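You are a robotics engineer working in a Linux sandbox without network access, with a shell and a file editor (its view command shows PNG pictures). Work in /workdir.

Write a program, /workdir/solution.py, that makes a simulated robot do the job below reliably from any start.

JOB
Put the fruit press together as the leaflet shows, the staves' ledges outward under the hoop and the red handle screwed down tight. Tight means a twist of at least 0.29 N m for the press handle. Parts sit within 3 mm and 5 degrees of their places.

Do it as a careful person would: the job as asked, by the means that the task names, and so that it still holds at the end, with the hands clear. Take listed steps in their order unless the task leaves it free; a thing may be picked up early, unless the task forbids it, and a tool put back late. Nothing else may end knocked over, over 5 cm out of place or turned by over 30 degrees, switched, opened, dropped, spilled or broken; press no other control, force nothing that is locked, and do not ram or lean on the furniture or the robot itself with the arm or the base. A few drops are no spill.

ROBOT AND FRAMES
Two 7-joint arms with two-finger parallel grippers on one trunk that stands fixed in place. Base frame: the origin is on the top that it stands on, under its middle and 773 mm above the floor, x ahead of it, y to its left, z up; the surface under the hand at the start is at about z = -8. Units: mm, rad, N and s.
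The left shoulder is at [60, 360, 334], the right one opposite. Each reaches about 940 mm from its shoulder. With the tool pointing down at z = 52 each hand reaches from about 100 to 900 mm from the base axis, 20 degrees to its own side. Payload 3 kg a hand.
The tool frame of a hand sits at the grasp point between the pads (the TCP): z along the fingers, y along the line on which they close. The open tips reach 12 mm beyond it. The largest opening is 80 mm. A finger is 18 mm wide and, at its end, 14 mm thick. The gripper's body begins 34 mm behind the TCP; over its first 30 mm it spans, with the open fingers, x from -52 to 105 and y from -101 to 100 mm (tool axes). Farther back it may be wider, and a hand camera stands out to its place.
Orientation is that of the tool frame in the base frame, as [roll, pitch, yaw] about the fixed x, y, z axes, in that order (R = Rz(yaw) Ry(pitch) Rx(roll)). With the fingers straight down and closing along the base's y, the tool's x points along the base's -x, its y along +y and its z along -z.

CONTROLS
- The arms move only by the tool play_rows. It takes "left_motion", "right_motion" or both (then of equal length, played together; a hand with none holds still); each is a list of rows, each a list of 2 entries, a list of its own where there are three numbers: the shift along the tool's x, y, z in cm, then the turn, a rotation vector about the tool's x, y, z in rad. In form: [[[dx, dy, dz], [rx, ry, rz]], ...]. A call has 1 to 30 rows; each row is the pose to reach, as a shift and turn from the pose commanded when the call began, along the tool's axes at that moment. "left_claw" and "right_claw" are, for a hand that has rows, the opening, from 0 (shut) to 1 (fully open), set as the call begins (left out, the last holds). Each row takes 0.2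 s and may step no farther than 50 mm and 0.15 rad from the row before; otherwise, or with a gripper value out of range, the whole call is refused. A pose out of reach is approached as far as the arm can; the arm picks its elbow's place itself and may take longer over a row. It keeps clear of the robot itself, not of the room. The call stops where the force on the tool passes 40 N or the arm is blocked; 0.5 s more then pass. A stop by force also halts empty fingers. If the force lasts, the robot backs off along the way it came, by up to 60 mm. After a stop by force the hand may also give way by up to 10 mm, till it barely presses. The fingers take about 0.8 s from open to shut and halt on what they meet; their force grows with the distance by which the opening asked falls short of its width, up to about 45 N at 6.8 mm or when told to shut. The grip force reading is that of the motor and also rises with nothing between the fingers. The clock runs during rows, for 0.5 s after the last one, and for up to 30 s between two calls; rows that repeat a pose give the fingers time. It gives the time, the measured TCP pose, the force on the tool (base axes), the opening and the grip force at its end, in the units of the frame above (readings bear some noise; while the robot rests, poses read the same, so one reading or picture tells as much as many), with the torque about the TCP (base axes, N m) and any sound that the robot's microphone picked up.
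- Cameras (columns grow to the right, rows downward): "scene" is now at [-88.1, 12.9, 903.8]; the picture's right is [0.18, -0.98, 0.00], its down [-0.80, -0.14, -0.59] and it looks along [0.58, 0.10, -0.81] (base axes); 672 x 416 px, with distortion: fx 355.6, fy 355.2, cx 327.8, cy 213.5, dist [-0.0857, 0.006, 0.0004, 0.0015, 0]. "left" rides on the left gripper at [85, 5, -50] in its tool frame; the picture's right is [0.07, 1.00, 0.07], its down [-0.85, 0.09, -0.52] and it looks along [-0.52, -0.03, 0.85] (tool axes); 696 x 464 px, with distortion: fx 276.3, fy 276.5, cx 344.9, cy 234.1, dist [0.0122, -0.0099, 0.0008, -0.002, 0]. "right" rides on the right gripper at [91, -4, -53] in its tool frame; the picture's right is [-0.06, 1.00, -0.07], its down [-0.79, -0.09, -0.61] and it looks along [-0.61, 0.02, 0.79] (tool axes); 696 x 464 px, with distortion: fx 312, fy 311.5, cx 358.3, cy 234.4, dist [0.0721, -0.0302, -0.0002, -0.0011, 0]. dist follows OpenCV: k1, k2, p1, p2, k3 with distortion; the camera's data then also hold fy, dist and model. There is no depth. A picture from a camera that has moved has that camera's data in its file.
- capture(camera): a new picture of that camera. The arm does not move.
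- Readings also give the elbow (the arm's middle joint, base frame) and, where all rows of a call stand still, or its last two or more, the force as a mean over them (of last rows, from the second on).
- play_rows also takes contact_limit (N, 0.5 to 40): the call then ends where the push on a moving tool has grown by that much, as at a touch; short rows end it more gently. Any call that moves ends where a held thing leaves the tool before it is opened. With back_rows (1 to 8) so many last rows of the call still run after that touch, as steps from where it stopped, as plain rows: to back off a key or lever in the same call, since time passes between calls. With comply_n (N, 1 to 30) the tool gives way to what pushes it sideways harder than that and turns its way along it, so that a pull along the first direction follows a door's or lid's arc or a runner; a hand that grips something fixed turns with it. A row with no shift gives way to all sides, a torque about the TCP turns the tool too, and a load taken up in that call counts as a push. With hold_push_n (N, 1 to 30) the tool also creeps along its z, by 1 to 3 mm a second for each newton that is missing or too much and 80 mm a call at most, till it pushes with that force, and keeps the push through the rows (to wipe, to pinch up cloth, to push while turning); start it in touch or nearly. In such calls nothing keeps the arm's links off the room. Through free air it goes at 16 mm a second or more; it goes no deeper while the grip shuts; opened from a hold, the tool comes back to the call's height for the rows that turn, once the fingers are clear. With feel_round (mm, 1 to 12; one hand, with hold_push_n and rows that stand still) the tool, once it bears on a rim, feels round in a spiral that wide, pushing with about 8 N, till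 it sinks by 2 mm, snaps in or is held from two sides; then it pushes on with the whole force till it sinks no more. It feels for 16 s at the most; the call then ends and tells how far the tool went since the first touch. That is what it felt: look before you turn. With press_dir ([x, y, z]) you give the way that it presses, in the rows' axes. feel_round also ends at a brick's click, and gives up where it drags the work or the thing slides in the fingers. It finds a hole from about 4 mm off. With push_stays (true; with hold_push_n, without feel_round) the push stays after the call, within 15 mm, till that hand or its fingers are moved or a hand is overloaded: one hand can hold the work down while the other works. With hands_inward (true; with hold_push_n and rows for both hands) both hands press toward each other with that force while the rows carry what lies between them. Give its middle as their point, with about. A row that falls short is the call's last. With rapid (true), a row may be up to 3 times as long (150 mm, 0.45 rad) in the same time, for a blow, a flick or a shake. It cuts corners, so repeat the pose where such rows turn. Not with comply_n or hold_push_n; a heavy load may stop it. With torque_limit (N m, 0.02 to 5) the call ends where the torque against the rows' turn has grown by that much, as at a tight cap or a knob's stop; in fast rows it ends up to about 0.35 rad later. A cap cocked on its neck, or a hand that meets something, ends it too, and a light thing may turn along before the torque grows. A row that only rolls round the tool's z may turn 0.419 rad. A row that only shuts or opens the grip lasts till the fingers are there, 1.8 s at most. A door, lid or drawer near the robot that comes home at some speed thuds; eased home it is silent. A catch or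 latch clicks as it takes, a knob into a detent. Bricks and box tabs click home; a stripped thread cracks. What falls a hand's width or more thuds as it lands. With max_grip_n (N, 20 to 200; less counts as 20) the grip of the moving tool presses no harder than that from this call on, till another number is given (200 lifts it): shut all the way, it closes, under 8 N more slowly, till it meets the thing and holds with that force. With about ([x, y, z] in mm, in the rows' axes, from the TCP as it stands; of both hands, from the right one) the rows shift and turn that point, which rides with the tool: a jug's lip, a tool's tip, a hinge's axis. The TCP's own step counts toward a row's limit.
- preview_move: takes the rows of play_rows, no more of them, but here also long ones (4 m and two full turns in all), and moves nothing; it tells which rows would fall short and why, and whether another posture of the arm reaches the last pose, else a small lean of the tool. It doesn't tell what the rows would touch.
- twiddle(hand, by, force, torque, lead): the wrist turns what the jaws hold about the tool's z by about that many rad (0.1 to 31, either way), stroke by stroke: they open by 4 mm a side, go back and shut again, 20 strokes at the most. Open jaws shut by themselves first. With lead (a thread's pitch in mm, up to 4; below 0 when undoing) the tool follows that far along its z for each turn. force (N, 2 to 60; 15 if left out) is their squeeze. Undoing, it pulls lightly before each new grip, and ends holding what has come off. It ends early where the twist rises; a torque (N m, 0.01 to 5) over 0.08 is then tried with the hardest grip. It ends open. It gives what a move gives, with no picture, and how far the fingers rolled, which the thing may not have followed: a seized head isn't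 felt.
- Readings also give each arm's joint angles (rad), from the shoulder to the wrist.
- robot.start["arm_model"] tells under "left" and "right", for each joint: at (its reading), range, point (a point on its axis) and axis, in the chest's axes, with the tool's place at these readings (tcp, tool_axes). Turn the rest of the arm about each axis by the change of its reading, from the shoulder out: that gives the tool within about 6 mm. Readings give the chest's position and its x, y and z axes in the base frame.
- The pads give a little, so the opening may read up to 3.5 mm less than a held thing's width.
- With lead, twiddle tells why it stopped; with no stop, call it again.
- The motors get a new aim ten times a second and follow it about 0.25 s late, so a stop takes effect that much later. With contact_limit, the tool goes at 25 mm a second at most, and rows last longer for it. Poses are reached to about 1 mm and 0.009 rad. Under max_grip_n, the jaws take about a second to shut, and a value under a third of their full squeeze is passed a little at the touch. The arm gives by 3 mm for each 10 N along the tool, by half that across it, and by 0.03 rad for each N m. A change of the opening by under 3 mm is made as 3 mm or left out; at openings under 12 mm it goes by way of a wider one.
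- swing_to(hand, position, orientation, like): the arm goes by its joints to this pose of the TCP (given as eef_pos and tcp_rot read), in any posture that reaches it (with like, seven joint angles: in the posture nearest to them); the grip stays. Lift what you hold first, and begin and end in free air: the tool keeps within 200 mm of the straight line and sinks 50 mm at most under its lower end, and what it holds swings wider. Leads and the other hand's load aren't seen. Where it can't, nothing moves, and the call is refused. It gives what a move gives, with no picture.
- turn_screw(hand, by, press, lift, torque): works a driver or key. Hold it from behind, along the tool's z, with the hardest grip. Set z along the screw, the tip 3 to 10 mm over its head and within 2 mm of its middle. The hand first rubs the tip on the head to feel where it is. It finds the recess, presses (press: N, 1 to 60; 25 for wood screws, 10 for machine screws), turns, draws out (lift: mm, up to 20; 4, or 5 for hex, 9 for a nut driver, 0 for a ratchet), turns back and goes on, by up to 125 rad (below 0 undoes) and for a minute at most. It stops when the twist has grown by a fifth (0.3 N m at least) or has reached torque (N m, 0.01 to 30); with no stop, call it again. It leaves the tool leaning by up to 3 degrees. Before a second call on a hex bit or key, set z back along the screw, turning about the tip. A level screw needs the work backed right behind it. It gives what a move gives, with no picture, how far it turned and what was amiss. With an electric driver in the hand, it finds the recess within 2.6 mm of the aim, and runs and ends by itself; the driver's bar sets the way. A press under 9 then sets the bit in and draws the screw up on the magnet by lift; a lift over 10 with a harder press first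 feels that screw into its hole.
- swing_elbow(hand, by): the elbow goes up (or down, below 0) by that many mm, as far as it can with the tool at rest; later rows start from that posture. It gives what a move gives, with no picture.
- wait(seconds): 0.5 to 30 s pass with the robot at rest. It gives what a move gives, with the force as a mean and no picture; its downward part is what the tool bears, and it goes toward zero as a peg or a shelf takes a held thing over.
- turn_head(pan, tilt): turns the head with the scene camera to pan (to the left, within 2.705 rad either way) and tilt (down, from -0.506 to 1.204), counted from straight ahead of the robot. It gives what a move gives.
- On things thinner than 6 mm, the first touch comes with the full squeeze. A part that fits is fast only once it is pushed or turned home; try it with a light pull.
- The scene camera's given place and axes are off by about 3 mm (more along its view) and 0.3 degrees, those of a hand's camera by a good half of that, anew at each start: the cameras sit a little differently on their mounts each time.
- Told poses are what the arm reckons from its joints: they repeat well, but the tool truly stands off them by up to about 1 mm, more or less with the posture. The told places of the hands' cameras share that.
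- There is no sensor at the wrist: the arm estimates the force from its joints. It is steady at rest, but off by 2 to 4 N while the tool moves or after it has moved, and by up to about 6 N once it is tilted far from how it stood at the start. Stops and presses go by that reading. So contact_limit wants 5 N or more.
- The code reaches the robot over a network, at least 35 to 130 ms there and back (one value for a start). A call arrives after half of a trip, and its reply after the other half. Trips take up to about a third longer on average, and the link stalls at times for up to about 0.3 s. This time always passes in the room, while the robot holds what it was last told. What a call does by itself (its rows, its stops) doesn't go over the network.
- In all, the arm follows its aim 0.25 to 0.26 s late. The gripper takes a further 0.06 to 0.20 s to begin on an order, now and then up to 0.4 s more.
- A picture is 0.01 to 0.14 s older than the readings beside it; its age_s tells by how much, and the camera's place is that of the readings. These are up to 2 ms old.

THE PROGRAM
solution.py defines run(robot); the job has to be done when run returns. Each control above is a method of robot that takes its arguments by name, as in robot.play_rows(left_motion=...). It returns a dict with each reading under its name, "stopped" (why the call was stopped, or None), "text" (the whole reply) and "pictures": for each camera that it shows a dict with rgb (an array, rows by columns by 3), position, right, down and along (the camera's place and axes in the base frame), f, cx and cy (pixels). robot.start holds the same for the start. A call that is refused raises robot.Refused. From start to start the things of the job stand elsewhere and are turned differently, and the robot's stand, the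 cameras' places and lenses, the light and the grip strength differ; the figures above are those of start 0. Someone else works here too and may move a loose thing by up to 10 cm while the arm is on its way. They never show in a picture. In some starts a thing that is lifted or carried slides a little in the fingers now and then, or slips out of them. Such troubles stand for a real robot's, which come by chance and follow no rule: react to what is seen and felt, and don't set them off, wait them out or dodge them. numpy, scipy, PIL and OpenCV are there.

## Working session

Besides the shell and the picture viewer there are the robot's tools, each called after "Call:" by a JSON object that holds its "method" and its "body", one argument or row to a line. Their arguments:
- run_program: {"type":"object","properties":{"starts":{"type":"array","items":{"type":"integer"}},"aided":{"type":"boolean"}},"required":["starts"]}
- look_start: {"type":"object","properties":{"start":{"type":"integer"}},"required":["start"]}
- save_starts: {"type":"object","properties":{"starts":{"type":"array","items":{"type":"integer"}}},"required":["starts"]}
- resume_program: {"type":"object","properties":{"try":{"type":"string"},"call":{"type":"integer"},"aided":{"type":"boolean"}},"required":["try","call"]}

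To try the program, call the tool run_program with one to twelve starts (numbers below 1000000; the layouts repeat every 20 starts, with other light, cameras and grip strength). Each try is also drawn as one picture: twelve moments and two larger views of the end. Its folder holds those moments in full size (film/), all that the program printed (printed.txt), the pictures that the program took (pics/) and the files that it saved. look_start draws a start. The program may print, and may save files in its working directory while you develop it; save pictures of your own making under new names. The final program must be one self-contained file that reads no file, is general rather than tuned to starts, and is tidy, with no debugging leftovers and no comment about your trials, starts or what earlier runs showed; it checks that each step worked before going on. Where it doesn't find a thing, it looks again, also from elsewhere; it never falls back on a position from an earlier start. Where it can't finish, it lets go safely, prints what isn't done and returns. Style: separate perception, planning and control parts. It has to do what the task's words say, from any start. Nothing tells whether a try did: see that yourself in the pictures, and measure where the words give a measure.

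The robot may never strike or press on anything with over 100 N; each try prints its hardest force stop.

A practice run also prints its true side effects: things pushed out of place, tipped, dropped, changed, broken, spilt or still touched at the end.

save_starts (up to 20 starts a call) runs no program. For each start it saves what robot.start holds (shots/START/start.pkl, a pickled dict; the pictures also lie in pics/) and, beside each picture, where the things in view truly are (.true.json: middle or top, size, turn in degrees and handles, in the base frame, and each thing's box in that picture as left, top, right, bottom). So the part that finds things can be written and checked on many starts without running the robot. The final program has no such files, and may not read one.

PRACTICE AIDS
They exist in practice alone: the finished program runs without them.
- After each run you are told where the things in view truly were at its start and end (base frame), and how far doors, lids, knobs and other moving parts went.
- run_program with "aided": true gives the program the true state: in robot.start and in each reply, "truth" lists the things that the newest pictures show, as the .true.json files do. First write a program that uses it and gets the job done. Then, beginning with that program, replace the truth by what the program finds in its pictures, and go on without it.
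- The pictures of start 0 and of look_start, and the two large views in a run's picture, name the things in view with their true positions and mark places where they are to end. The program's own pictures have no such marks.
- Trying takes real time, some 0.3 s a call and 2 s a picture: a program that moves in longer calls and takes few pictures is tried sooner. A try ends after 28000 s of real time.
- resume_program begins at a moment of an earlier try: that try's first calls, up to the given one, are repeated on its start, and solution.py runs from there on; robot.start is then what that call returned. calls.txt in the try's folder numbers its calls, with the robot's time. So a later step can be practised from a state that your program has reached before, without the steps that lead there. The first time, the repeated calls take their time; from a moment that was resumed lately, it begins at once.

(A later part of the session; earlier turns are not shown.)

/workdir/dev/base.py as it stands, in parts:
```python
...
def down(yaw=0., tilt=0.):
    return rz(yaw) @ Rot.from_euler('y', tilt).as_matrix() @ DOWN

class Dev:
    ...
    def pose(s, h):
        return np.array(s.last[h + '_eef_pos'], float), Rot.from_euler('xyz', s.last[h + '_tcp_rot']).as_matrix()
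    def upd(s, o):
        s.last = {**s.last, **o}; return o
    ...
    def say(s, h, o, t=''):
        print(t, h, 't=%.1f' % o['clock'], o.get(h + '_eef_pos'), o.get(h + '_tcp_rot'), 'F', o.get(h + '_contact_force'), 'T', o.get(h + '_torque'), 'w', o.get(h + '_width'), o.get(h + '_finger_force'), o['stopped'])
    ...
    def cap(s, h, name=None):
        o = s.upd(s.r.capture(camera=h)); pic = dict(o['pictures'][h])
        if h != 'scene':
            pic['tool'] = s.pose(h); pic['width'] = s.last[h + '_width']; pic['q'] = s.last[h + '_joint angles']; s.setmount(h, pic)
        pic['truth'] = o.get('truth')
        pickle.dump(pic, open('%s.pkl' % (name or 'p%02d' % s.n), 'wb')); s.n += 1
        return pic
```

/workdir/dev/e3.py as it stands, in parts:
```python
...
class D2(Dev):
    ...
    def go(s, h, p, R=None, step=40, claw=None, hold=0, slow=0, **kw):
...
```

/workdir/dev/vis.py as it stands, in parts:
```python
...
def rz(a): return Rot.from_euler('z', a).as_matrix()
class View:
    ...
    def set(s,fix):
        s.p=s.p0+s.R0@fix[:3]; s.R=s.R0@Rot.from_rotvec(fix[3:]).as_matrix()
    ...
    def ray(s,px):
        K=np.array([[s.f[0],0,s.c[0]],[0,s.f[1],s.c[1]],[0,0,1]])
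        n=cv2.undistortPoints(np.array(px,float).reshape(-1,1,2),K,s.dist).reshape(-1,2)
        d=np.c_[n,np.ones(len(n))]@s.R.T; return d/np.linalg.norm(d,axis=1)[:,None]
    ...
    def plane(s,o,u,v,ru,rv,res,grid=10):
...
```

View /workdir/v/a.png

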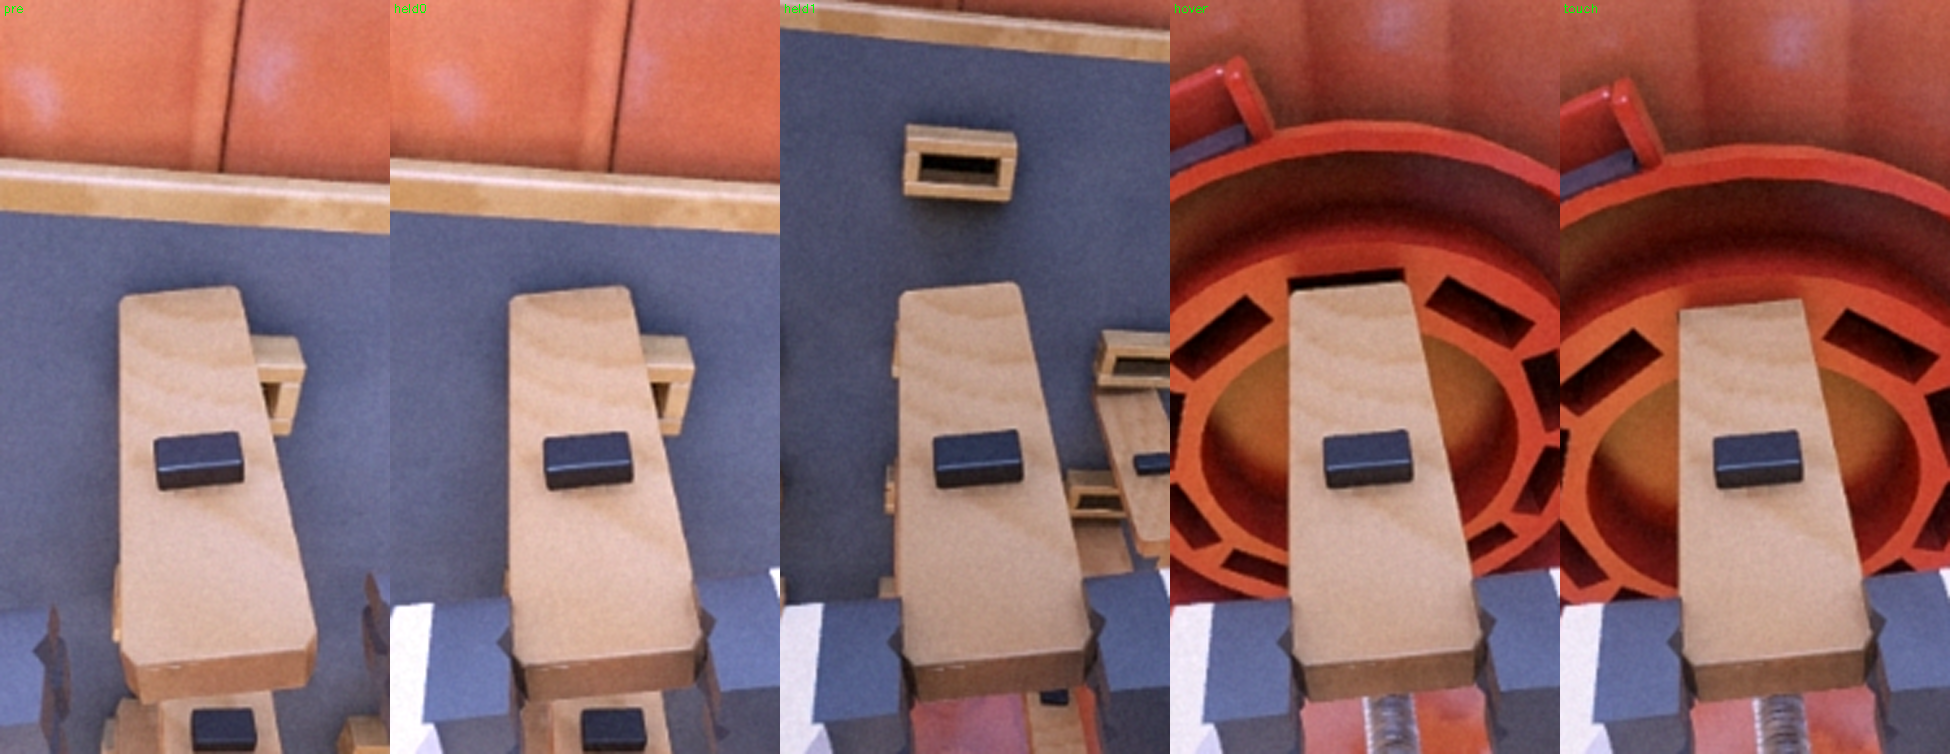

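```bash
cd /workdir/dev; cat > m2.py <<'EOF'
from vis import *
np.set_printoptions(precision=2,suppress=True,linewidth=150)
V={k:View(f'../runs/003_start0/p{k:02d}.pkl') for k in range(5,11)}
print(set(t['name'] for v in V.values() for t in v.pic['truth']))
def tri(obs):
    A=np.zeros((3,3));b=np.zeros(3)
    for v,px in obs:
        d=v.ray([px])[0];M=np.eye(3)-np.outer(d,d);A+=M;b+=M@v.p
    return np.linalg.solve(A,b)
h=tri([(V[5],(620/1.4,(1065-650)/1.4)),(V[6],((1572-974)/1.4,(884-650)/1.4)),(V[7],(661/1.4,463/1.4))]);print(h)
w=tri([(V[5],(383/1.4,(801-650)/1.4)),(V[8],((1240-974)/1.4,(358)/1.4)),(V[9],(510/1.4,(881-650)/1.4))]);print(w)
X,Y=[1,0,0],[0,1,0]
a=np.hstack([V[6].plane(h,X,Y,(-45,45),(-45,45),.2),V[9].plane(w,X,Y,(-45,45),(-45,45),.2),V[6].plane([666,306,12],X,Y,(-45,45),(-45,45),.2),V[7].plane([527,293,27],X,Y,(-45,45),(-45,45),.2)])
b=np.hstack([V[8].plane([376,427,12],X,Y,(-90,90),(-90,90),.4),V[5].plane([552,426,57],X,Y,(-45,45),(-45,45),.2),V[7].plane([608,376,2],X,Y,(-45,45),(-45,45),.2),V[7].plane([527,293,8],X,Y,(-45,45),(-45,45),.2)])
f=np.load('fix0r.npy')
s=View('../runs/005_start0/pre.pkl',f);R=rz(np.radians(11));c=np.array([661,-226,-1])-R[:,0]*2.3
s1=View('../runs/004_start0/st1.pkl',f)
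hs=View('../runs/004_start0/hand_side.pkl',f)
c=np.hstack([s.plane(c+R[:,0]*4.2,R[:,1],[0,0,1],(-45,45),(-3,87),.2),s.plane(c+R[:,0]*8.8,R[:,1],[0,0,1],(-45,45),(-3,87),.2),s.plane(c+[0,0,84],R[:,1],-R[:,0],(-22.5,22.5),(-22.5,22.5),.1),hs.plane(h,X,[0,0,1],(-45,45),(-45,45),.2)])
cv2.imwrite('../v/a.png',np.vstack([a,b,c]))
EOF
python3 m2.py
```

```text
{'round press block', 'fruit press pan', 'press drain plate', 'press hoop', 'press stave', 'pressing plate'}
[637.19 521.82  16.02]
[442.28 309.9    4.57]
```

View /workdir/v/a.png

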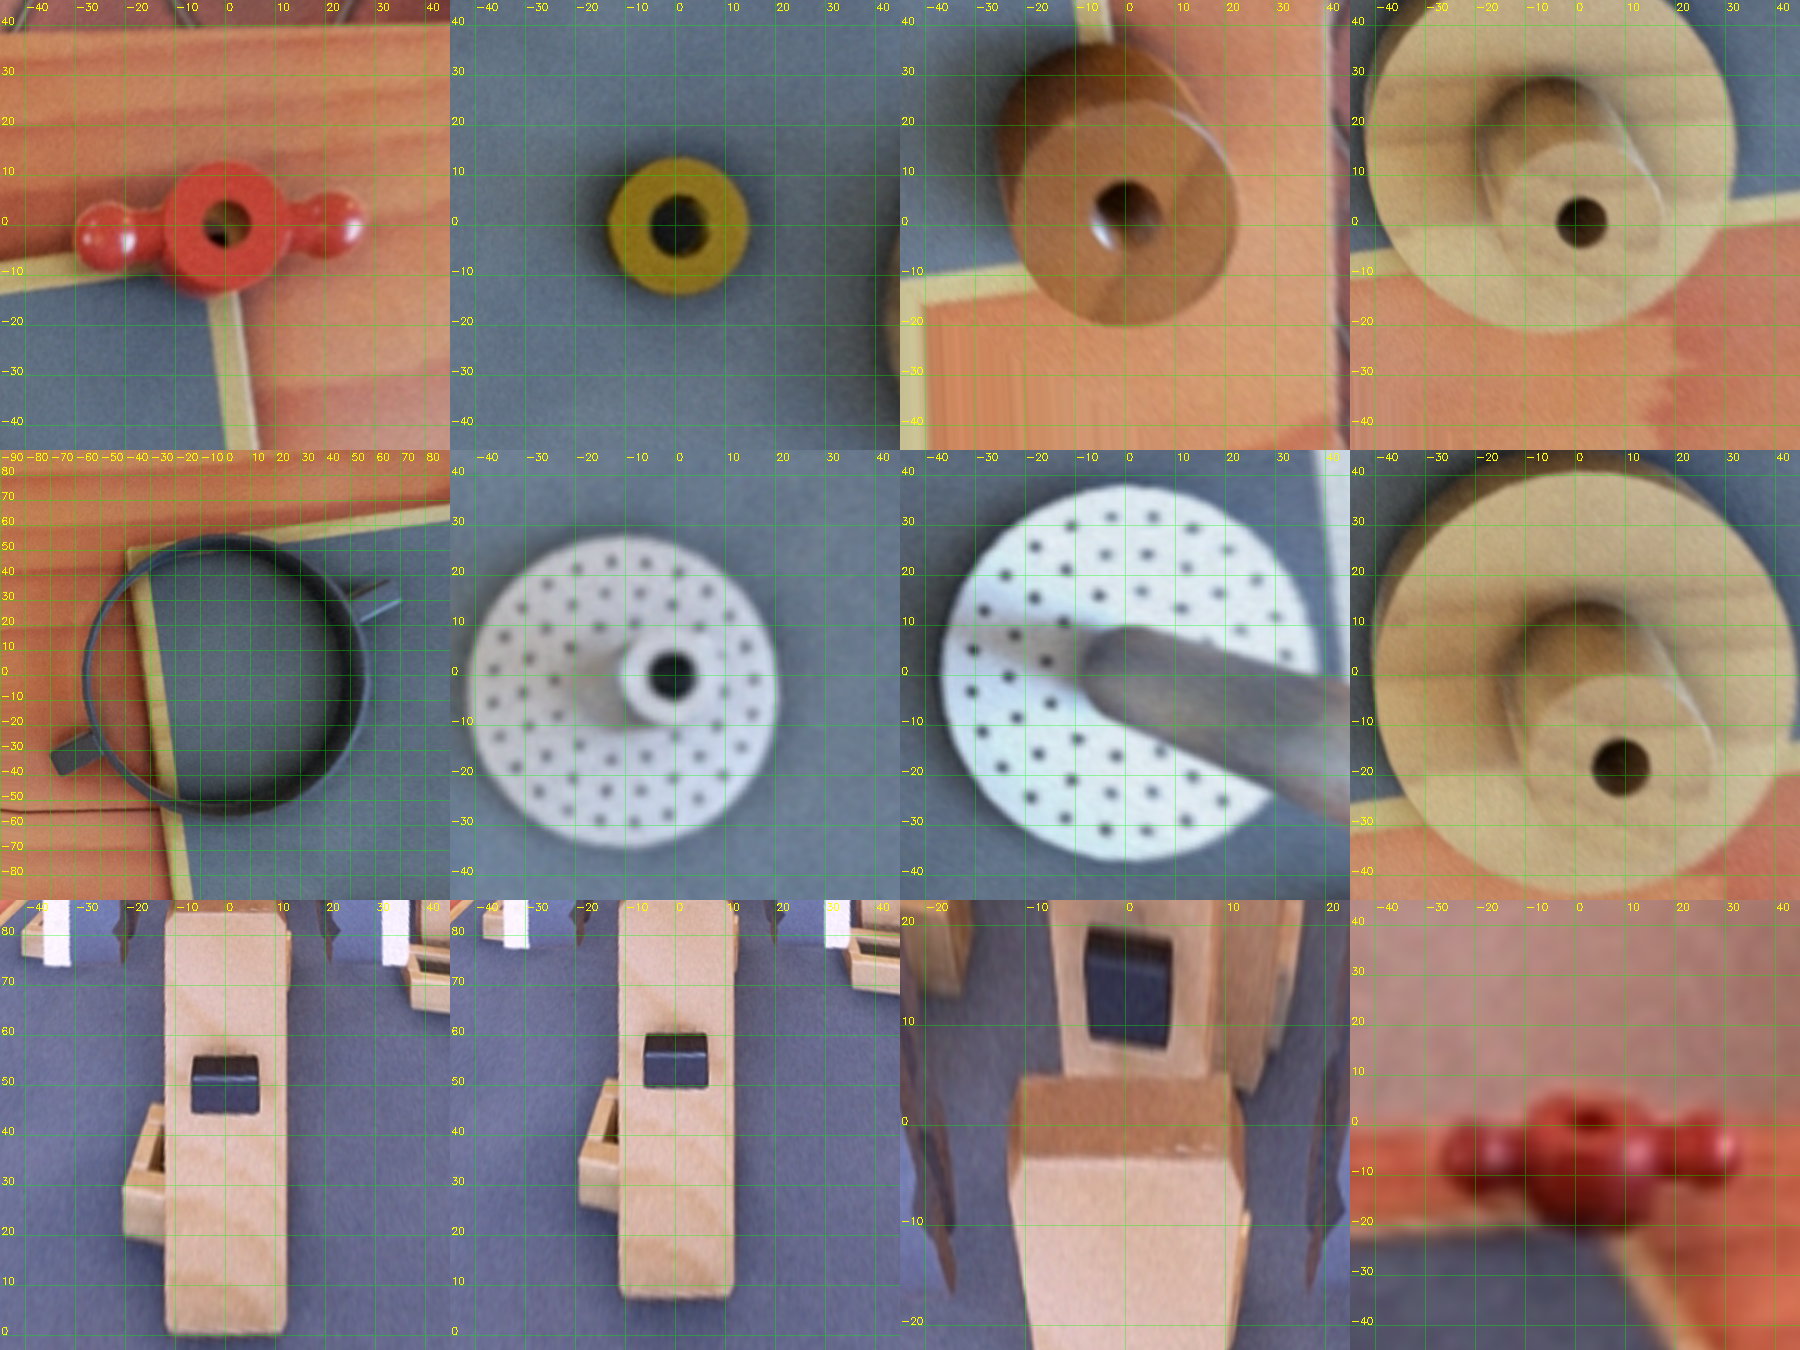

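```bash
cd /workdir; sed -n '1,/^def run/p' dev/e3.py | head -n -1 > dev/d2.py; cat >> dev/d2.py <<'EOF'
    def far(s, h, p, yaw, **kw):
        y0 = s.yaw[h]; p0 = s.cmd[h][0]; n = int(abs(yaw - y0) // 3) + 1
        for k in range(1, n + 1): o = s.go(h, p0 + (np.array(p) - p0) * k / n, down(y0 + (yaw - y0) * k / n), **kw)
        s.yaw[h] = yaw; print('   q', o[h + '_joint angles']); return o
    yaw = {'left': 0., 'right': 0.}
    def truth(s, name): return [t for t in s.last['truth'] if t['name'] == name]
    def sync(s, h): s.cmd[h] = s.pose(h)
    def touch(s, h, p, **kw):
        o = s.go(h, p, step=3, contact_limit=6, **kw)
        if o['stopped']: s.sync(h)
        return o
    def feel(s, h, r=3, f=8):
        o = s.upd(s.r.play_rows(**{h + '_motion': [[[0, 0, 0], [0, 0, 0]]] * 5}, hold_push_n=f, feel_round=r)); s.sync(h)
        s.say(h, o, 'FEEL'); print({k: v for k, v in o.items() if k not in s.r.start}); return o
EOF
cat > dev/e4.py <<'EOF'
def run(robot):
    d = D2(robot); h = 'left'; C = np.array([565.42, 47.67, 0]); Z = np.array([0, 0, 1.])
    d.far('right', [500, -330, 270], 1.5)
    for k in range(2):
        c = np.array(d.truth('press drain plate')[0]['centre']) * [1, 1, 0]
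        d.far(h, c + 110 * Z, -.5, claw=45); d.cap(h)
    d.go(h, c + 56 * Z, step=15); d.go(h, c + 56 * Z, claw=0); d.go(h, c + 230 * Z)
    d.far(h, C + 230 * Z, -1.2); d.go(h, C + 205 * Z); d.cap(h)
    if d.touch(h, C + 185 * Z)['stopped']: d.feel(h)
    d.touch(h, d.cmd[h][0] * [1, 1, 0] + 111 * Z); d.cap(h)
    o = d.go(h, d.cmd[h][0], claw=45); print(o['text'][-200:]); d.cap(h); print(d.truth('press drain plate'))
    d.go(h, C + 200 * Z); d.far(h, [520, 380, 260], 0)
    h = 'right'
    for k in [5, 4, 6, 7, 8, 9, 0, 1, 3, 2]:
        st = [t for t in d.truth('press stave') if t['centre'][1] < -100]
        t = max(st, key=lambda t: t['centre'][0]); a = np.radians(t['yaw'] - 90)
        c = np.array(t['centre']) * [1, 1, 0] - rz(a)[:, 0] * 2.3
        print('STAVE', k, t)
        d.far(h, c + 180 * Z, a + np.pi, claw=40); d.go(h, c + 100 * Z); d.go(h, c + 84 * Z, step=8); d.go(h, c + 84 * Z, claw=0); d.go(h, c + 240 * Z)
        a = np.radians(2.85 + 36 * k); s = C + rz(a)[:, 0] * 48.55
        yaw = (a + np.pi + 1.5) % (2 * np.pi) - 1.5
        d.far(h, s + 240 * Z, yaw); d.go(h, s + 125 * Z); d.go(h, s + 110 * Z, step=5)
        if d.touch(h, s + 101 * Z)['stopped']: d.cap(h); d.feel(h)
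        d.cap(h)
        d.go(h, d.cmd[h][0], claw=32); d.go(h, s + 180 * Z)
        print([t for t in d.truth('press stave') if np.linalg.norm(np.array(t['centre'])[:2] - s[:2]) < 20], d.truth('fruit press pan'))
    d.cap(h)
EOF
cat dev/base.py dev/d2.py dev/e4.py > solution.py
```

```text
(no output)
```

Call:
{"method": "run_program", "body": {
  "starts": [0],
  "aided": true
}}

```text
start 0: the program ran to its end; ended at 326 s after 157 calls; force stops 0; side effects: none; picture: runs/006_start0/film.png
truly, at the start (base frame, mm): fruit press pan middle [571.0, 49.0, 67.0], turned 111.0 degrees; press drain plate middle [552.0, 426.0, 28.0], turned -160.0 degrees; press stave middle [409.0, -303.0, 41.0], turned 84.0 degrees; press stave middle [400.0, -226.0, 41.0], turned 93.0 degrees; press stave middle [399.0, -159.0, 41.0], turned 81.0 degrees; press stave middle [477.0, -318.0, 41.0], turned 88.0 degrees; press stave middle [512.0, -237.0, 41.0], turned 86.0 degrees; press stave middle [468.0, -151.0, 41.0], turned 107.0 degrees; press stave middle [556.0, -312.0, 41.0], turned 102.0 degrees; press stave middle [586.0, -241.0, 41.0], turned 92.0 degrees; press stave middle [551.0, -154.0, 41.0], turned 95.0 degrees; press stave middle [661.0, -226.0, 41.0], turned 101.0 degrees; press hoop middle [376.0, 427.0, 6.0], turned -153.0 degrees; pressing plate middle [527.0, 293.0, 13.0], turned 2.0 degrees; round press block middle [666.0, 306.0, 6.0], turned -122.0 degrees; round press block middle [537.0, 525.0, 3.0], turned -147.0 degrees
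truly, at the end (base frame, mm): fruit press pan middle [571.0, 49.0, 67.0], turned 111.0 degrees; press drain plate middle [565.0, 47.0, 33.0], turned 161.0 degrees; press stave middle [592.0, 69.0, 58.0], turned 149.0 degrees; press stave middle [549.0, 101.0, 62.0], turned -160.0 degrees; press stave middle [588.0, 151.0, 14.0], turned -13.0 degrees; press stave middle [590.0, 29.0, 55.0], turned 57.0 degrees; press stave middle [583.0, 0.0, 46.0], turned 21.0 degrees; press stave middle [616.0, 50.0, 46.0], turned 93.0 degrees; press stave middle [526.0, 15.0, 46.0], turned -51.0 degrees; press stave middle [463.0, 79.0, 14.0], turned 86.0 degrees; press stave middle [552.0, -2.0, 46.0], turned -15.0 degrees; press stave middle [535.0, 46.0, 54.0], turned -87.0 degrees; press hoop middle [376.0, 427.0, 6.0], turned -153.0 degrees; pressing plate middle [527.0, 293.0, 13.0], turned 2.0 degrees; round press block middle [666.0, 306.0, 6.0], turned -122.0 degrees; round press block middle [537.0, 525.0, 3.0], turned -147.0 degrees
: [571.0, 49.0, 67.0], 'size': [164.0, 175.0, 150.0], 'yaw': 111.0, 'tilt': 0, 'foot_top_z': [-8.0, 142.0]}]
STAVE 2 {'name': 'press stave', 'centre': [399.0, -159.0, 41.0], 'size': [24.0, 13.0, 84.0], 'yaw': 81.0, 'tilt': 0, 'foot_top_z': [-1.0, 83.0]}
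go [472.43 -32.8  180.  ] err [-0.53 -1.3  -3.5 ] [ 3.82 -6.41  7.77] F [0.5, 2.1, -1.0] 40.5 0.1 289.0 None [] []
go [ 396.73 -158.64  180.  ] err [ 0.67 -1.66 -3.5 ] [ 3.4  -1.54  5.08] F [1.2, 1.1, -0.2] 40.5 0.1 292.6 None [] []
   q [-1.855, 0.248, 2.339, 2.735, -0.314, 0.6, -2.231]
go [ 396.73 -158.64  100.  ] err [ 0.77 -2.36 -4.2 ] [ 3.55 -0.56  2.08] F [-0.4, 0.7, -0.5] 40.5 0.1 293.6 None [] []
go [ 396.73 -158.64   84.  ] err [ 0.87 -1.86 -3.7 ] [ 1.26 -2.22  2.08] F [0.4, -0.4, -0.9] 40.5 0.0 294.7 None [] []
go [ 396.73 -158.64   84.  ] err [ 0.87 -1.76 -3.7 ] [ 1.26 -2.22  2.08] F [0.5, -0.4, -0.6] 23.2 45.4 295.9 None ['left_mean force', 'right_mean force'] []
go [ 396.73 -158.64  240.  ] err [ 0.57 -1.06 -3.5 ] [ 3.55 -0.56  2.08] F [-0.1, 0.5, -1.8] 23.2 44.5 298.1 None [] []
go [578.11  94.53 240.  ] err [-0.21 -1.13 -2.6 ] [-4.79 -2.44  5.63] F [0.2, 0.9, -0.7] 23.2 44.8 302.3 None [] []
   q [-0.148, 0.988, 1.258, 1.524, -0.958, 1.34, -3.248]
go [578.11  94.53 125.  ] err [-0.41 -1.13 -2.7 ] [-4.79 -2.44  5.63] F [1.0, 1.9, 0.0] 23.2 45.5 303.5 None [] []
go [578.11  94.53 110.  ] err [ 0.39 -0.03  6.3 ] [3.12 3.92 7.63] F [0.1, -0.6, 17.5] 23.2 44.9 304.7 None [] []
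go [578.11  94.53 101.  ] err [ 0.19 -0.53 15.5 ] [3.57 1.73 7.62] F [-0.5, 1.2, 3.2] 23.2 45.4 305.9 stopped in row 3 (right hand): the force on the tool changed by as much as was asked; the commanded pose now lies on the row's line, as far along as the tool got ['stopped in row 3 (right hand)'] []
FEEL right t=323.1 [579.2, 90.3, 116.5] [-3.138, -0.005, 1.326] F [-0.9, 0.5, 6.7] T [-0.04, -0.1, 0.04] w 23.2 44.9 None
{'left_mean force': [-0.08, 0.55, -0.61], 'right_mean force': [0.51, 0.75, 6.97], "right joints allow a turn about the tool's z of": [6.283, -0.349], 'the right tool went since the first touch': [0.7, -2.8, 0.0]}
go [579.2  90.3 116.5] err [0.1 0.3 0.5] [0.73 2.91 1.01] F [-1.0, 0.7, 0.6] 32.2 0.1 325.1 None ['left_mean force', 'right_mean force'] []
go [578.11  94.53 180.  ] err [-0.91  0.27 -4.1 ] [-7.11 -7.67 -9.02] F [0.0, 0.7, -1.6] 32.2 0.1 326.1 None [] []
[] [{'name': 'fruit press pan', 'centre': [571.0, 49.0, 67.0], 'size': [164.0, 175.0, 150.0], 'yaw': 111.0, 'tilt': 0, 'foot_top_z': [-8.0, 142.0]}]
```

```bash
cd /workdir; R=runs/006_start0; head -22 $R/printed.txt | cut -c1-250; tail -n +23 $R/printed.txt | grep -v -E "(180|100|240|125| 84)\. *\] err" | cut -c1-200
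```

```text
go [ 500. -330.  270.] err [-0.2  0.6 -0.3] [-2.96  0.61  2.59] F [0.0, 1.3, -1.1] 80.0 0.1 2.8 None [] []
   q [0.227, -0.239, -0.154, 2.506, -0.052, 0.874, -1.393]
go [552. 426. 110.] err [-0.3  0.3 -1. ] [-4.9   2.69 -2.59] F [0.4, -0.1, 0.4] 45.0 0.1 4.6 None [] []
   q [-0.084, 0.251, -0.049, 2.412, 0.035, 0.482, -0.663]
go [552. 426. 110.] err [-0.1  0.  -0.1] [-3.15  1.72  1.41] F [0.6, 0.0, 0.8] 45.0 0.1 5.5 None ['left_mean force', 'right_mean force'] []
   q [-0.08, 0.251, -0.051, 2.412, 0.031, 0.482, -0.656]
go [552. 426.  56.] err [ 0.1  0.5 -0.3] [-3.15  1.72  1.41] F [-0.9, -0.1, -0.2] 45.0 0.1 7.1 None [] []
go [552. 426.  56.] err [ 0.1  0.3 -0.3] [-1.4   0.76  1.41] F [-0.6, 0.0, -0.1] 20.0 45.1 8.3 None ['left_mean force', 'right_mean force'] []
go [552. 426. 230.] err [-0.8 -0.1 -0.1] [-3.15  1.72  1.41] F [1.0, 0.7, -3.0] 20.0 45.1 9.9 None [] []
go [565.42  47.67 230.  ] err [ 0.28 -0.37 -0.3 ] [-1.3   3.35  0.41] F [0.7, 0.3, -1.7] 20.0 45.1 12.7 None [] []
   q [0.283, 0.264, 0.283, 2.011, -0.091, 0.881, -0.585]
go [565.42  47.67 205.  ] err [0.28 0.33 0.2 ] [-1.3   3.35  0.41] F [0.4, 0.4, -1.4] 20.0 45.0 13.5 None [] []
go [565.42  47.67 185.  ] err [ 0.28  0.13 -0.2 ] [-1.31  3.35  2.41] F [-0.4, 0.5, -0.9] 20.0 45.4 15.6 None [] []
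go [565.42  47.67 111.  ] err [-0.12  0.43 -0.4 ] [-1.31  3.35  2.41] F [0.9, 0.3, -0.6] 20.0 44.9 21.2 None [] []
go [565.42  47.67 111.  ] err [-0.12  0.43 -0.2 ] [-1.31  3.35  2.41] F [0.7, 0.9, 0.9] 45.0 0.0 22.8 None ['left_mean force', 'right_mean force'] []
60.1]
left joints allow a turn about the tool's z of: [3.665, -3.316]
chest position: [-0.2, -0.0, 333.9]
chest axes: [[1.0, 0.0, 0.0], [0.0, 1.0, 0.0], [0.0, 0.0, 1.0]]
head pan, tilt: [0.178, 0.944]
[{'name': 'press drain plate', 'centre': [565.0, 47.0, 33.0], 'size': [75.0, 75.0, 58.0], 'yaw': 161.0, 'tilt': 0, 'foot_top_z': [4.0, 62.0]}]
go [565.42  47.67 200.  ] err [-0.42  0.23  0.  ] [-1.3   3.35  0.41] F [-0.9, 0.9, -0.8] 45.0 0.0 24.1 None [] []
go [520. 380. 260.] err [-0.4  0.5  0.9] [-3.59 -3.    0.59] F [0.1, 0.7, 0.0] 45.0 0.1 26.5 None [] []
   q [-0.033, -0.168, -0.012, 2.459, 0.003, 0.846, -0.047]
STAVE 5 {'name': 'press stave', 'centre': [661.0, -226.0, 41.0], 'size': [24.0, 13.0, 84.0], 'yaw': 101.0, 'tilt': 0, 'foot_top_z': [-1.0, 83.0]}
   q [0.23, 0.379, -0.01, 1.969, 0.005, 0.791, -3.122]
   q [0.923, 0.29, -0.209, 1.937, 0.075, 0.925, 0.62]
go [516.93  45.26 110.  ] err [-0.43  0.34  0.1 ] [-1.79  3.92 -1.15] F [0.7, 1.8, 0.8] 23.2 44.6 43.4 None [] []
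go [516.93  45.26 101.  ] err [0.57 0.34 3.  ] [-1.79  3.92 -1.15] F [0.0, 1.8, -0.2] 23.2 45.1 45.0 stopped in row 3 (right hand): the force on the tool changed by as much as was asked; the commanded
FEEL right t=62.3 [517.7, 48.1, 102.7] [-3.138, -0.009, -3.112] F [-0.9, -2.5, 8.6] T [-0.2, 0.09, 0.0] w 23.2 44.8 None
{'left_mean force': [0.27, 0.61, -0.21], 'right_mean force': [0.96, 1.07, 7.53], "right joints allow a turn about the tool's z of": [1.92, -4.887], 'the right tool went since the first touch': [0.5, 2
go [517.7  48.1 102.7] err [ 0.1 -0.2  0. ] [-2.   -0.06 -1.98] F [0.8, 0.4, -0.8] 32.2 0.0 64.4 None ['left_mean force', 'right_mean force'] []
[{'name': 'press stave', 'centre': [535.0, 46.0, 54.0], 'size': [24.0, 13.0, 84.0], 'yaw': -87.0, 'tilt': 31, 'foot_top_z': [15.0, 94.0]}] [{'name': 'fruit press pan', 'centre': [571.0, 49.0, 67.0], '
STAVE 4 {'name': 'press stave', 'centre': [586.0, -241.0, 41.0], 'size': [24.0, 13.0, 84.0], 'yaw': 92.0, 'tilt': 0, 'foot_top_z': [-1.0, 83.0]}
   q [0.112, 0.204, 0.113, 2.253, -0.031, 0.675, -2.951]
   q [0.785, 0.349, -0.031, 1.855, 0.01, 0.923, 1.304]
go [524.77  74.22 110.  ] err [-1.77  1.38 -3.8 ] [  3.5  -10.52  25.01] F [0.6, 0.6, -0.2] 23.4 44.3 85.3 None [] []
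go [524.77  74.22 101.  ] err [-1.57  1.58 -1.1 ] [ 1.81 -9.44 25.01] F [0.5, 0.2, 4.2] 23.4 45.1 86.5 None [] []
go [524.77  74.22 101.  ] err [-1.57  1.58 -1.2 ] [  3.5  -10.52  25.01] F [1.3, 0.5, -0.8] 32.5 0.0 88.1 None ['left_mean force', 'right_mean force'] []
[{'name': 'press stave', 'centre': [527.0, 76.0, 62.0], 'size': [24.0, 13.0, 84.0], 'yaw': -123.0, 'tilt': 0, 'foot_top_z': [20.0, 104.0]}] [{'name': 'fruit press pan', 'centre': [571.0, 49.0, 67.0], 
STAVE 6 {'name': 'press stave', 'centre': [555.0, -312.0, 41.0], 'size': [24.0, 13.0, 84.0], 'yaw': 102.0, 'tilt': 0, 'foot_top_z': [-1.0, 83.0]}
   q [-0.106, 0.105, 0.201, 2.398, -0.026, 0.628, -3.259]
   q [0.339, 0.271, 0.361, 1.995, -0.124, 0.885, 0.063]
go [527.61  17.22 110.  ] err [-0.71  0.98 -3.6 ] [ 8.73 -9.65 23.54] F [1.0, 0.0, -0.2] 23.4 45.3 108.2 None [] []
go [527.61  17.22 101.  ] err [-0.41  1.08 -1.9 ] [ 9.5  -9.01 23.54] F [0.5, -0.3, 0.7] 23.4 44.9 109.7 stopped in row 3 (right hand): the force on the tool changed by as much as was asked; the comma
FEEL right t=120.3 [523.5, 14.9, 82.5] [-3.133, 0.072, -2.459] F [-1.1, -0.5, 2.2] T [-0.03, -0.13, 0.17] w 23.4 45.3 stopped in row 5 (right hand): it sank and bears again, or is held from two sides;
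{'left_mean force': [0.02, 1.02, 0.3], 'right_mean force': [-0.36, -0.1, 6.98], "right joints allow a turn about the tool's z of": [2.793, -4.363], 'the right tool went since the first touch': [-3.9, 
go [523.5  14.9  82.5] err [ 0.   0.  -0.1] [1.55 1.26 0.14] F [-0.7, -0.5, 1.7] 32.5 0.1 121.4 None ['left_mean force', 'right_mean force'] []
[{'name': 'press stave', 'centre': [525.0, 15.0, 46.0], 'size': [24.0, 13.0, 84.0], 'yaw': -51.0, 'tilt': 0, 'foot_top_z': [4.0, 88.0]}] [{'name': 'fruit press pan', 'centre': [571.0, 49.0, 67.0], 'si
STAVE 7 {'name': 'press stave', 'centre': [551.0, -154.0, 41.0], 'size': [24.0, 13.0, 84.0], 'yaw': 95.0, 'tilt': 0, 'foot_top_z': [-1.0, 83.0]}
   q [-0.253, 0.216, 0.653, 2.278, -0.208, 0.703, -2.686]
   q [0.134, 0.326, 0.534, 1.934, -0.204, 0.932, -0.543]
go [552.73   0.81 110.  ] err [ 0.07  0.19 -0.2 ] [ 1.51 -2.06 -2.79] F [-0.5, 1.4, -0.2] 23.2 45.0 137.5 None [] []
go [552.73   0.81 101.  ] err [-0.23 -0.11  0.1 ] [ 1.51 -2.06 -0.79] F [0.2, 1.5, 0.0] 23.2 44.9 138.7 None [] []
go [552.73   0.81 101.  ] err [-0.23 -0.11  0.3 ] [ 1.51 -2.06 -0.79] F [-0.1, 1.5, 0.2] 32.2 0.1 139.8 None ['left_mean force', 'right_mean force'] []
[{'name': 'press stave', 'centre': [552.0, -2.0, 46.0], 'size': [24.0, 13.0, 84.0], 'yaw': -15.0, 'tilt': 1, 'foot_top_z': [4.0, 88.0]}] [{'name': 'fruit press pan', 'centre': [571.0, 49.0, 67.0], 'si
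STAVE 8 {'name': 'press stave', 'centre': [512.0, -237.0, 41.0], 'size': [24.0, 13.0, 84.0], 'yaw': 86.0, 'tilt': 0, 'foot_top_z': [-1.0, 83.0]}
   q [-0.394, 0.017, 0.658, 2.499, -0.017, 0.632, -2.796]
   q [-0.007, 0.447, 0.688, 1.822, -0.335, 0.991, -1.119]
go [582.7   2.3 110. ] err [ 0.3  0.4 -0.4] [ 0.15 -0.38  2.9 ] F [-0.1, 0.8, 0.4] 23.2 45.0 153.8 None [] []
go [582.7   2.3 101. ] err [0.6 0.  3.2] [ 0.15 -0.38  2.9 ] F [-0.4, 0.5, 0.5] 23.2 45.0 155.3 stopped in row 3 (right hand): the force on the tool changed by as much as was asked; the commanded pose
FEEL right t=172.6 [583.4, 3.4, 100.3] [3.135, 0.007, -1.216] F [3.8, 2.4, 5.6] T [0.26, -0.02, -0.04] w 23.2 45.4 None
{'left_mean force': [-0.25, 1.4, 0.07], 'right_mean force': [0.42, 0.31, 7.3], "right joints allow a turn about the tool's z of": [4.014, -2.967], 'the right tool went since the first touch': [-0.4, 0
go [583.4   3.4 100.3] err [ 0.  -0.1  0. ] [ 1.88  0.69 -0.  ] F [1.0, -0.4, -0.1] 32.2 0.0 174.2 None ['left_mean force', 'right_mean force'] []
[{'name': 'press stave', 'centre': [583.0, 0.0, 46.0], 'size': [24.0, 13.0, 84.0], 'yaw': 21.0, 'tilt': 0, 'foot_top_z': [4.0, 88.0]}] [{'name': 'fruit press pan', 'centre': [571.0, 49.0, 67.0], 'size
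STAVE 9 {'name': 'press stave', 'centre': [476.0, -318.0, 41.0], 'size': [24.0, 13.0, 84.0], 'yaw': 88.0, 'tilt': 0, 'foot_top_z': [-1.0, 83.0]}
   q [-0.611, -0.159, 0.735, 2.663, 0.183, 0.609, -3.14]
   q [-0.072, 0.607, 0.82, 1.677, -0.492, 1.082, -1.663]
go [606.07  21.12 110.  ] err [-0.87 -1.02 -4.1 ] [-6.1   6.37 -0.41] F [0.3, 0.1, -0.7] 23.3 45.6 187.5 None [] []
go [606.07  21.12 101.  ] err [-1.07 -1.32  1.3 ] [-5.26  5.83 -0.42] F [1.1, 0.8, 0.2] 23.2 44.9 188.9 stopped in row 3 (right hand): the force on the tool changed by as much as was asked; the comman
FEEL right t=206.1 [604.2, 22.9, 101.4] [3.131, 0.004, -0.573] F [-0.3, -2.3, 7.5] T [-0.11, -0.07, 0.17] w 23.2 45.4 None
{'left_mean force': [-0.46, -0.24, -1.49], 'right_mean force': [0.04, 0.27, 7.08], "right joints allow a turn about the tool's z of": [4.538, -2.269], 'the right tool went since the first touch': [-0.
go [604.2  22.9 101.4] err [ 0.1 -0.1 -0.1] [3.31 1.44 1.99] F [0.9, -0.2, -0.4] 32.2 0.1 208.2 None ['left_mean force', 'right_mean force'] []
[{'name': 'press stave', 'centre': [591.0, 30.0, 55.0], 'size': [24.0, 13.0, 84.0], 'yaw': 57.0, 'tilt': 31, 'foot_top_z': [15.0, 94.0]}] [{'name': 'fruit press pan', 'centre': [571.0, 49.0, 67.0], 's
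STAVE 0 {'name': 'press stave', 'centre': [468.0, -151.0, 41.0], 'size': [24.0, 13.0, 84.0], 'yaw': 107.0, 'tilt': 0, 'foot_top_z': [-1.0, 83.0]}
   q [-1.15, 0.188, 1.595, 2.541, -0.319, 0.621, -2.726]
   q [-0.051, 0.712, 0.885, 1.573, -0.593, 1.134, -2.215]
go [613.91  50.08 110.  ] err [-1.11  0.72 -4.  ] [ 3.68 -1.84 -9.74] F [-0.8, 1.1, -0.5] 23.4 45.5 220.8 None [] []
go [613.91  50.08 101.  ] err [-0.91  0.62 -2.  ] [ 5.68 -1.75 -9.74] F [-1.0, 0.3, 4.4] 23.4 45.2 222.2 None [] []
go [613.91  50.08 101.  ] err [-0.91  0.62 -2.  ] [ 3.68 -1.84 -9.74] F [0.1, -0.7, 0.2] 32.5 0.1 224.3 None ['left_mean force', 'right_mean force'] []
[{'name': 'press stave', 'centre': [617.0, 50.0, 46.0], 'size': [24.0, 13.0, 84.0], 'yaw': 93.0, 'tilt': 1, 'foot_top_z': [4.0, 88.0]}] [{'name': 'fruit press pan', 'centre': [571.0, 49.0, 67.0], 'siz
STAVE 1 {'name': 'press stave', 'centre': [409.0, -303.0, 41.0], 'size': [24.0, 13.0, 84.0], 'yaw': 84.0, 'tilt': 0, 'foot_top_z': [-1.0, 83.0]}
   q [-0.602, -0.438, 0.885, 2.852, 0.576, 0.656, -3.267]
   q [-1.817, -0.728, 2.292, 1.524, 0.585, 1.154, -3.449]
go [603.23  78.12 110.  ] err [-0.33  0.08 -4.1 ] [  6.71  -1.05 -11.05] F [-1.0, 0.7, -0.2] 23.5 45.1 239.6 None [] []
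go [603.23  78.12 101.  ] err [ 0.07  0.58 -1.4 ] [  4.36  -2.92 -11.06] F [-2.3, 0.3, 3.9] 23.5 44.7 240.9 None [] []
go [603.23  78.12 101.  ] err [ 0.07  0.58 -1.2 ] [  5.93  -1.67 -11.05] F [-1.9, 0.4, 0.2] 32.5 0.1 242.9 None ['left_mean force', 'right_mean force'] []
[{'name': 'press stave', 'centre': [591.0, 71.0, 58.0], 'size': [24.0, 13.0, 84.0], 'yaw': 146.0, 'tilt': 30, 'foot_top_z': [16.0, 99.0]}] [{'name': 'fruit press pan', 'centre': [571.0, 49.0, 67.0], '
STAVE 3 {'name': 'press stave', 'centre': [400.0, -226.0, 41.0], 'size': [24.0, 13.0, 84.0], 'yaw': 93.0, 'tilt': 0, 'foot_top_z': [-1.0, 83.0]}
   q [-0.572, -0.478, 1.073, 2.8, 0.691, 0.705, -3.3]
   q [-1.71, -0.604, 2.32, 1.684, 0.492, 1.072, 1.672]
go [548.14  93.04 110.  ] err [1.06 2.06 5.4 ] [-1.27  3.36 -7.7 ] F [-0.6, -0.4, 15.8] 23.5 45.1 263.9 None [] []
go [548.14  93.04 101.  ] err [ 0.66  1.76 14.7 ] [-1.26  3.36 -9.7 ] F [-0.4, 1.3, 0.2] 23.5 44.8 265.0 stopped in row 3 (right hand): the force on the tool changed by as much as was asked; the comma
FEEL right t=282.1 [547.6, 95.2, 115.9] [3.14, -0.004, 1.904] F [-0.5, 1.6, 5.7] T [-0.07, -0.1, 0.15] w 23.5 44.8 None
{'left_mean force': [0.26, 0.36, -0.23], 'right_mean force': [0.34, 1.71, 7.14], "right joints allow a turn about the tool's z of": [0.524, -5.411], 'the right tool went since the first touch': [-0.7,
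go [547.6  95.2 115.9] err [-0.2 -1.  -0.4] [0. 0. 0.] F [-0.5, -0.1, 0.3] 32.5 0.0 284.2 None ['left_mean force', 'right_mean force'] []
[{'name': 'press stave', 'centre': [549.0, 101.0, 62.0], 'size': [24.0, 13.0, 84.0], 'yaw': -161.0, 'tilt': 0, 'foot_top_z': [20.0, 104.0]}] [{'name': 'fruit press pan', 'centre': [571.0, 49.0, 67.0],
STAVE 2 {'name': 'press stave', 'centre': [399.0, -159.0, 41.0], 'size': [24.0, 13.0, 84.0], 'yaw': 81.0, 'tilt': 0, 'foot_top_z': [-1.0, 83.0]}
   q [-1.855, 0.248, 2.339, 2.735, -0.314, 0.6, -2.231]
   q [-0.148, 0.988, 1.258, 1.524, -0.958, 1.34, -3.248]
go [578.11  94.53 110.  ] err [ 0.39 -0.03  6.3 ] [3.12 3.92 7.63] F [0.1, -0.6, 17.5] 23.2 44.9 304.7 None [] []
go [578.11  94.53 101.  ] err [ 0.19 -0.53 15.5 ] [3.57 1.73 7.62] F [-0.5, 1.2, 3.2] 23.2 45.4 305.9 stopped in row 3 (right hand): the force on the tool changed by as much as was asked; the commande
FEEL right t=323.1 [579.2, 90.3, 116.5] [-3.138, -0.005, 1.326] F [-0.9, 0.5, 6.7] T [-0.04, -0.1, 0.04] w 23.2 44.9 None
{'left_mean force': [-0.08, 0.55, -0.61], 'right_mean force': [0.51, 0.75, 6.97], "right joints allow a turn about the tool's z of": [6.283, -0.349], 'the right tool went since the first touch': [0.7,
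go [579.2  90.3 116.5] err [0.1 0.3 0.5] [0.73 2.91 1.01] F [-1.0, 0.7, 0.6] 32.2 0.1 325.1 None ['left_mean force', 'right_mean force'] []
[] [{'name': 'fruit press pan', 'centre': [571.0, 49.0, 67.0], 'size': [164.0, 175.0, 150.0], 'yaw': 111.0, 'tilt': 0, 'foot_top_z': [-8.0, 142.0]}]
```

View /workdir/runs/006_start0/film.png

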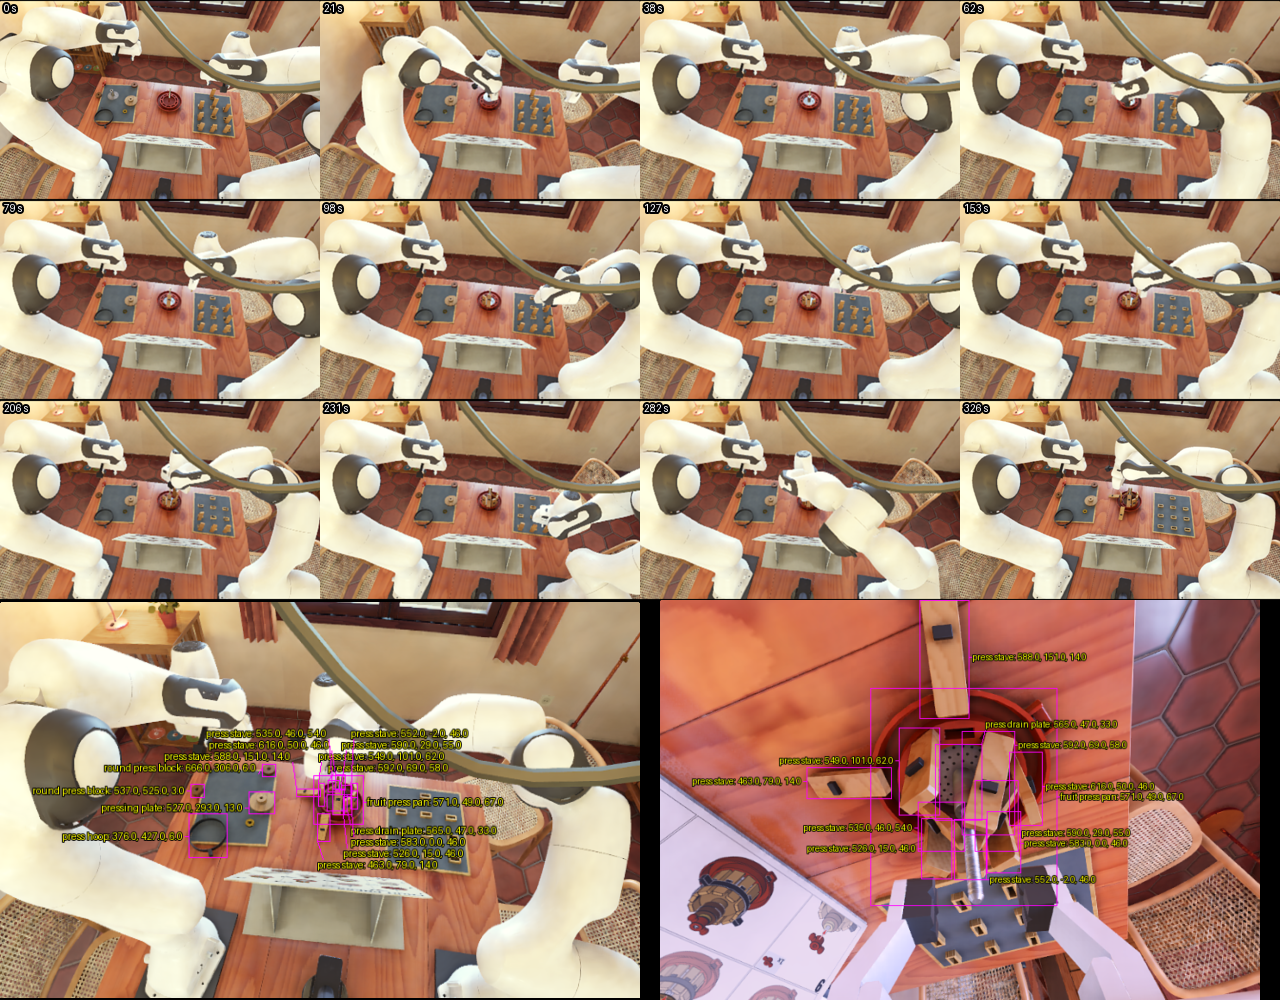

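```bash
cd /workdir; head -20 runs/006_start0/calls.txt; grep -h "stopped in" runs/006_start0/printed.txt | sed 's/.*stopped in row . (right hand): \(the\|it\)//' | sort | uniq -c | cut -c1-400; cat > dev/e5.py <<'EOF'
def run(robot):
    d = D2(robot); h = 'left'; C = np.array([565.42, 47.67, 0]); Z = np.array([0, 0, 1.])
    for name, c, top, H, yaw, w, seat in [('plate', [527, 293, 0], 27, 28, -.5, 50, 62), ('b1', [666, 306, 0], 12, 13, -.5, 70, 90), ('b2', [537, 525, 0], 10, 13, -1.57, 70, 103), ('w', [442.3, 309, 0], 5.5, 6.5, -.5, 50, 116), ('h', [637.5, 521, 0], 16, 17, 0.05, 45, 122.5)]:
        c = np.array(c, float); g = max(top - 1, top - H + 13.5); off = g - (top - H)
        d.far(h, c + 110 * Z, yaw, claw=w); d.go(h, c + (g + 25) * Z); d.cap(h, name + '_pre')
        d.go(h, c + g * Z, step=10); d.go(h, c + g * Z, claw=0); d.go(h, c + 230 * Z)
        d.far(h, C + 230 * Z, -1.2); d.go(h, C + (142 + off + 20) * Z); d.cap(h, name + '_hov')
        d.go(h, C + (142 + off + 4) * Z)
        o = d.touch(h, C + (142 + off - 8) * Z)
        if name == 'h': break
        if o['stopped']: d.feel(h)
        d.touch(h, d.cmd[h][0] * [1, 1, 0] + max(109, seat + off - 3) * Z); d.cap(h, name + '_in')
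        o = d.go(h, d.cmd[h][0], claw=w); d.go(h, C + 200 * Z); d.cap(h, name + '_done'); print([t for t in d.last['truth'] if abs(t['centre'][1] - 47) < 10])
        d.go(h, C + [0, 200, 200])
    d.cap(h, 'h_on')
EOF
cat dev/base.py dev/d2.py dev/e5.py > solution.py
```

```text
1 2.8 s play_rows
2 4.6 s play_rows
3 4.7 s capture
4 5.5 s play_rows
5 5.6 s capture
6 7.1 s play_rows
7 8.3 s play_rows
8 9.9 s play_rows
9 12.7 s play_rows
10 13.5 s play_rows
11 13.6 s capture
12 15.6 s play_rows
13 21.2 s play_rows
14 21.3 s capture
15 22.8 s play_rows
16 22.9 s capture
17 24.1 s play_rows
18 26.5 s play_rows
19 30.1 s play_rows
20 31.3 s play_rows
      6  force on the tool changed by as much as was asked; the commanded pose now lies on the row's line, as far along as the tool got ['stopped in row 3 (right hand)'] []
      1  sank and bears again, or is held from two sides; the commanded pose is now the measured one
      1 {'left_mean force': [0.02, 1.02, 0.3], 'right_mean force': [-0.36, -0.1, 6.98], "right joints allow a turn about the tool's z of": [2.793, -4.363], 'the right tool went since the first touch': [-3.9, -3.6, -16.5], 'stopped in row 5 (right hand)': 'it sank and bears again, or is held from two sides; the commanded pose is now the measured one'}
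```

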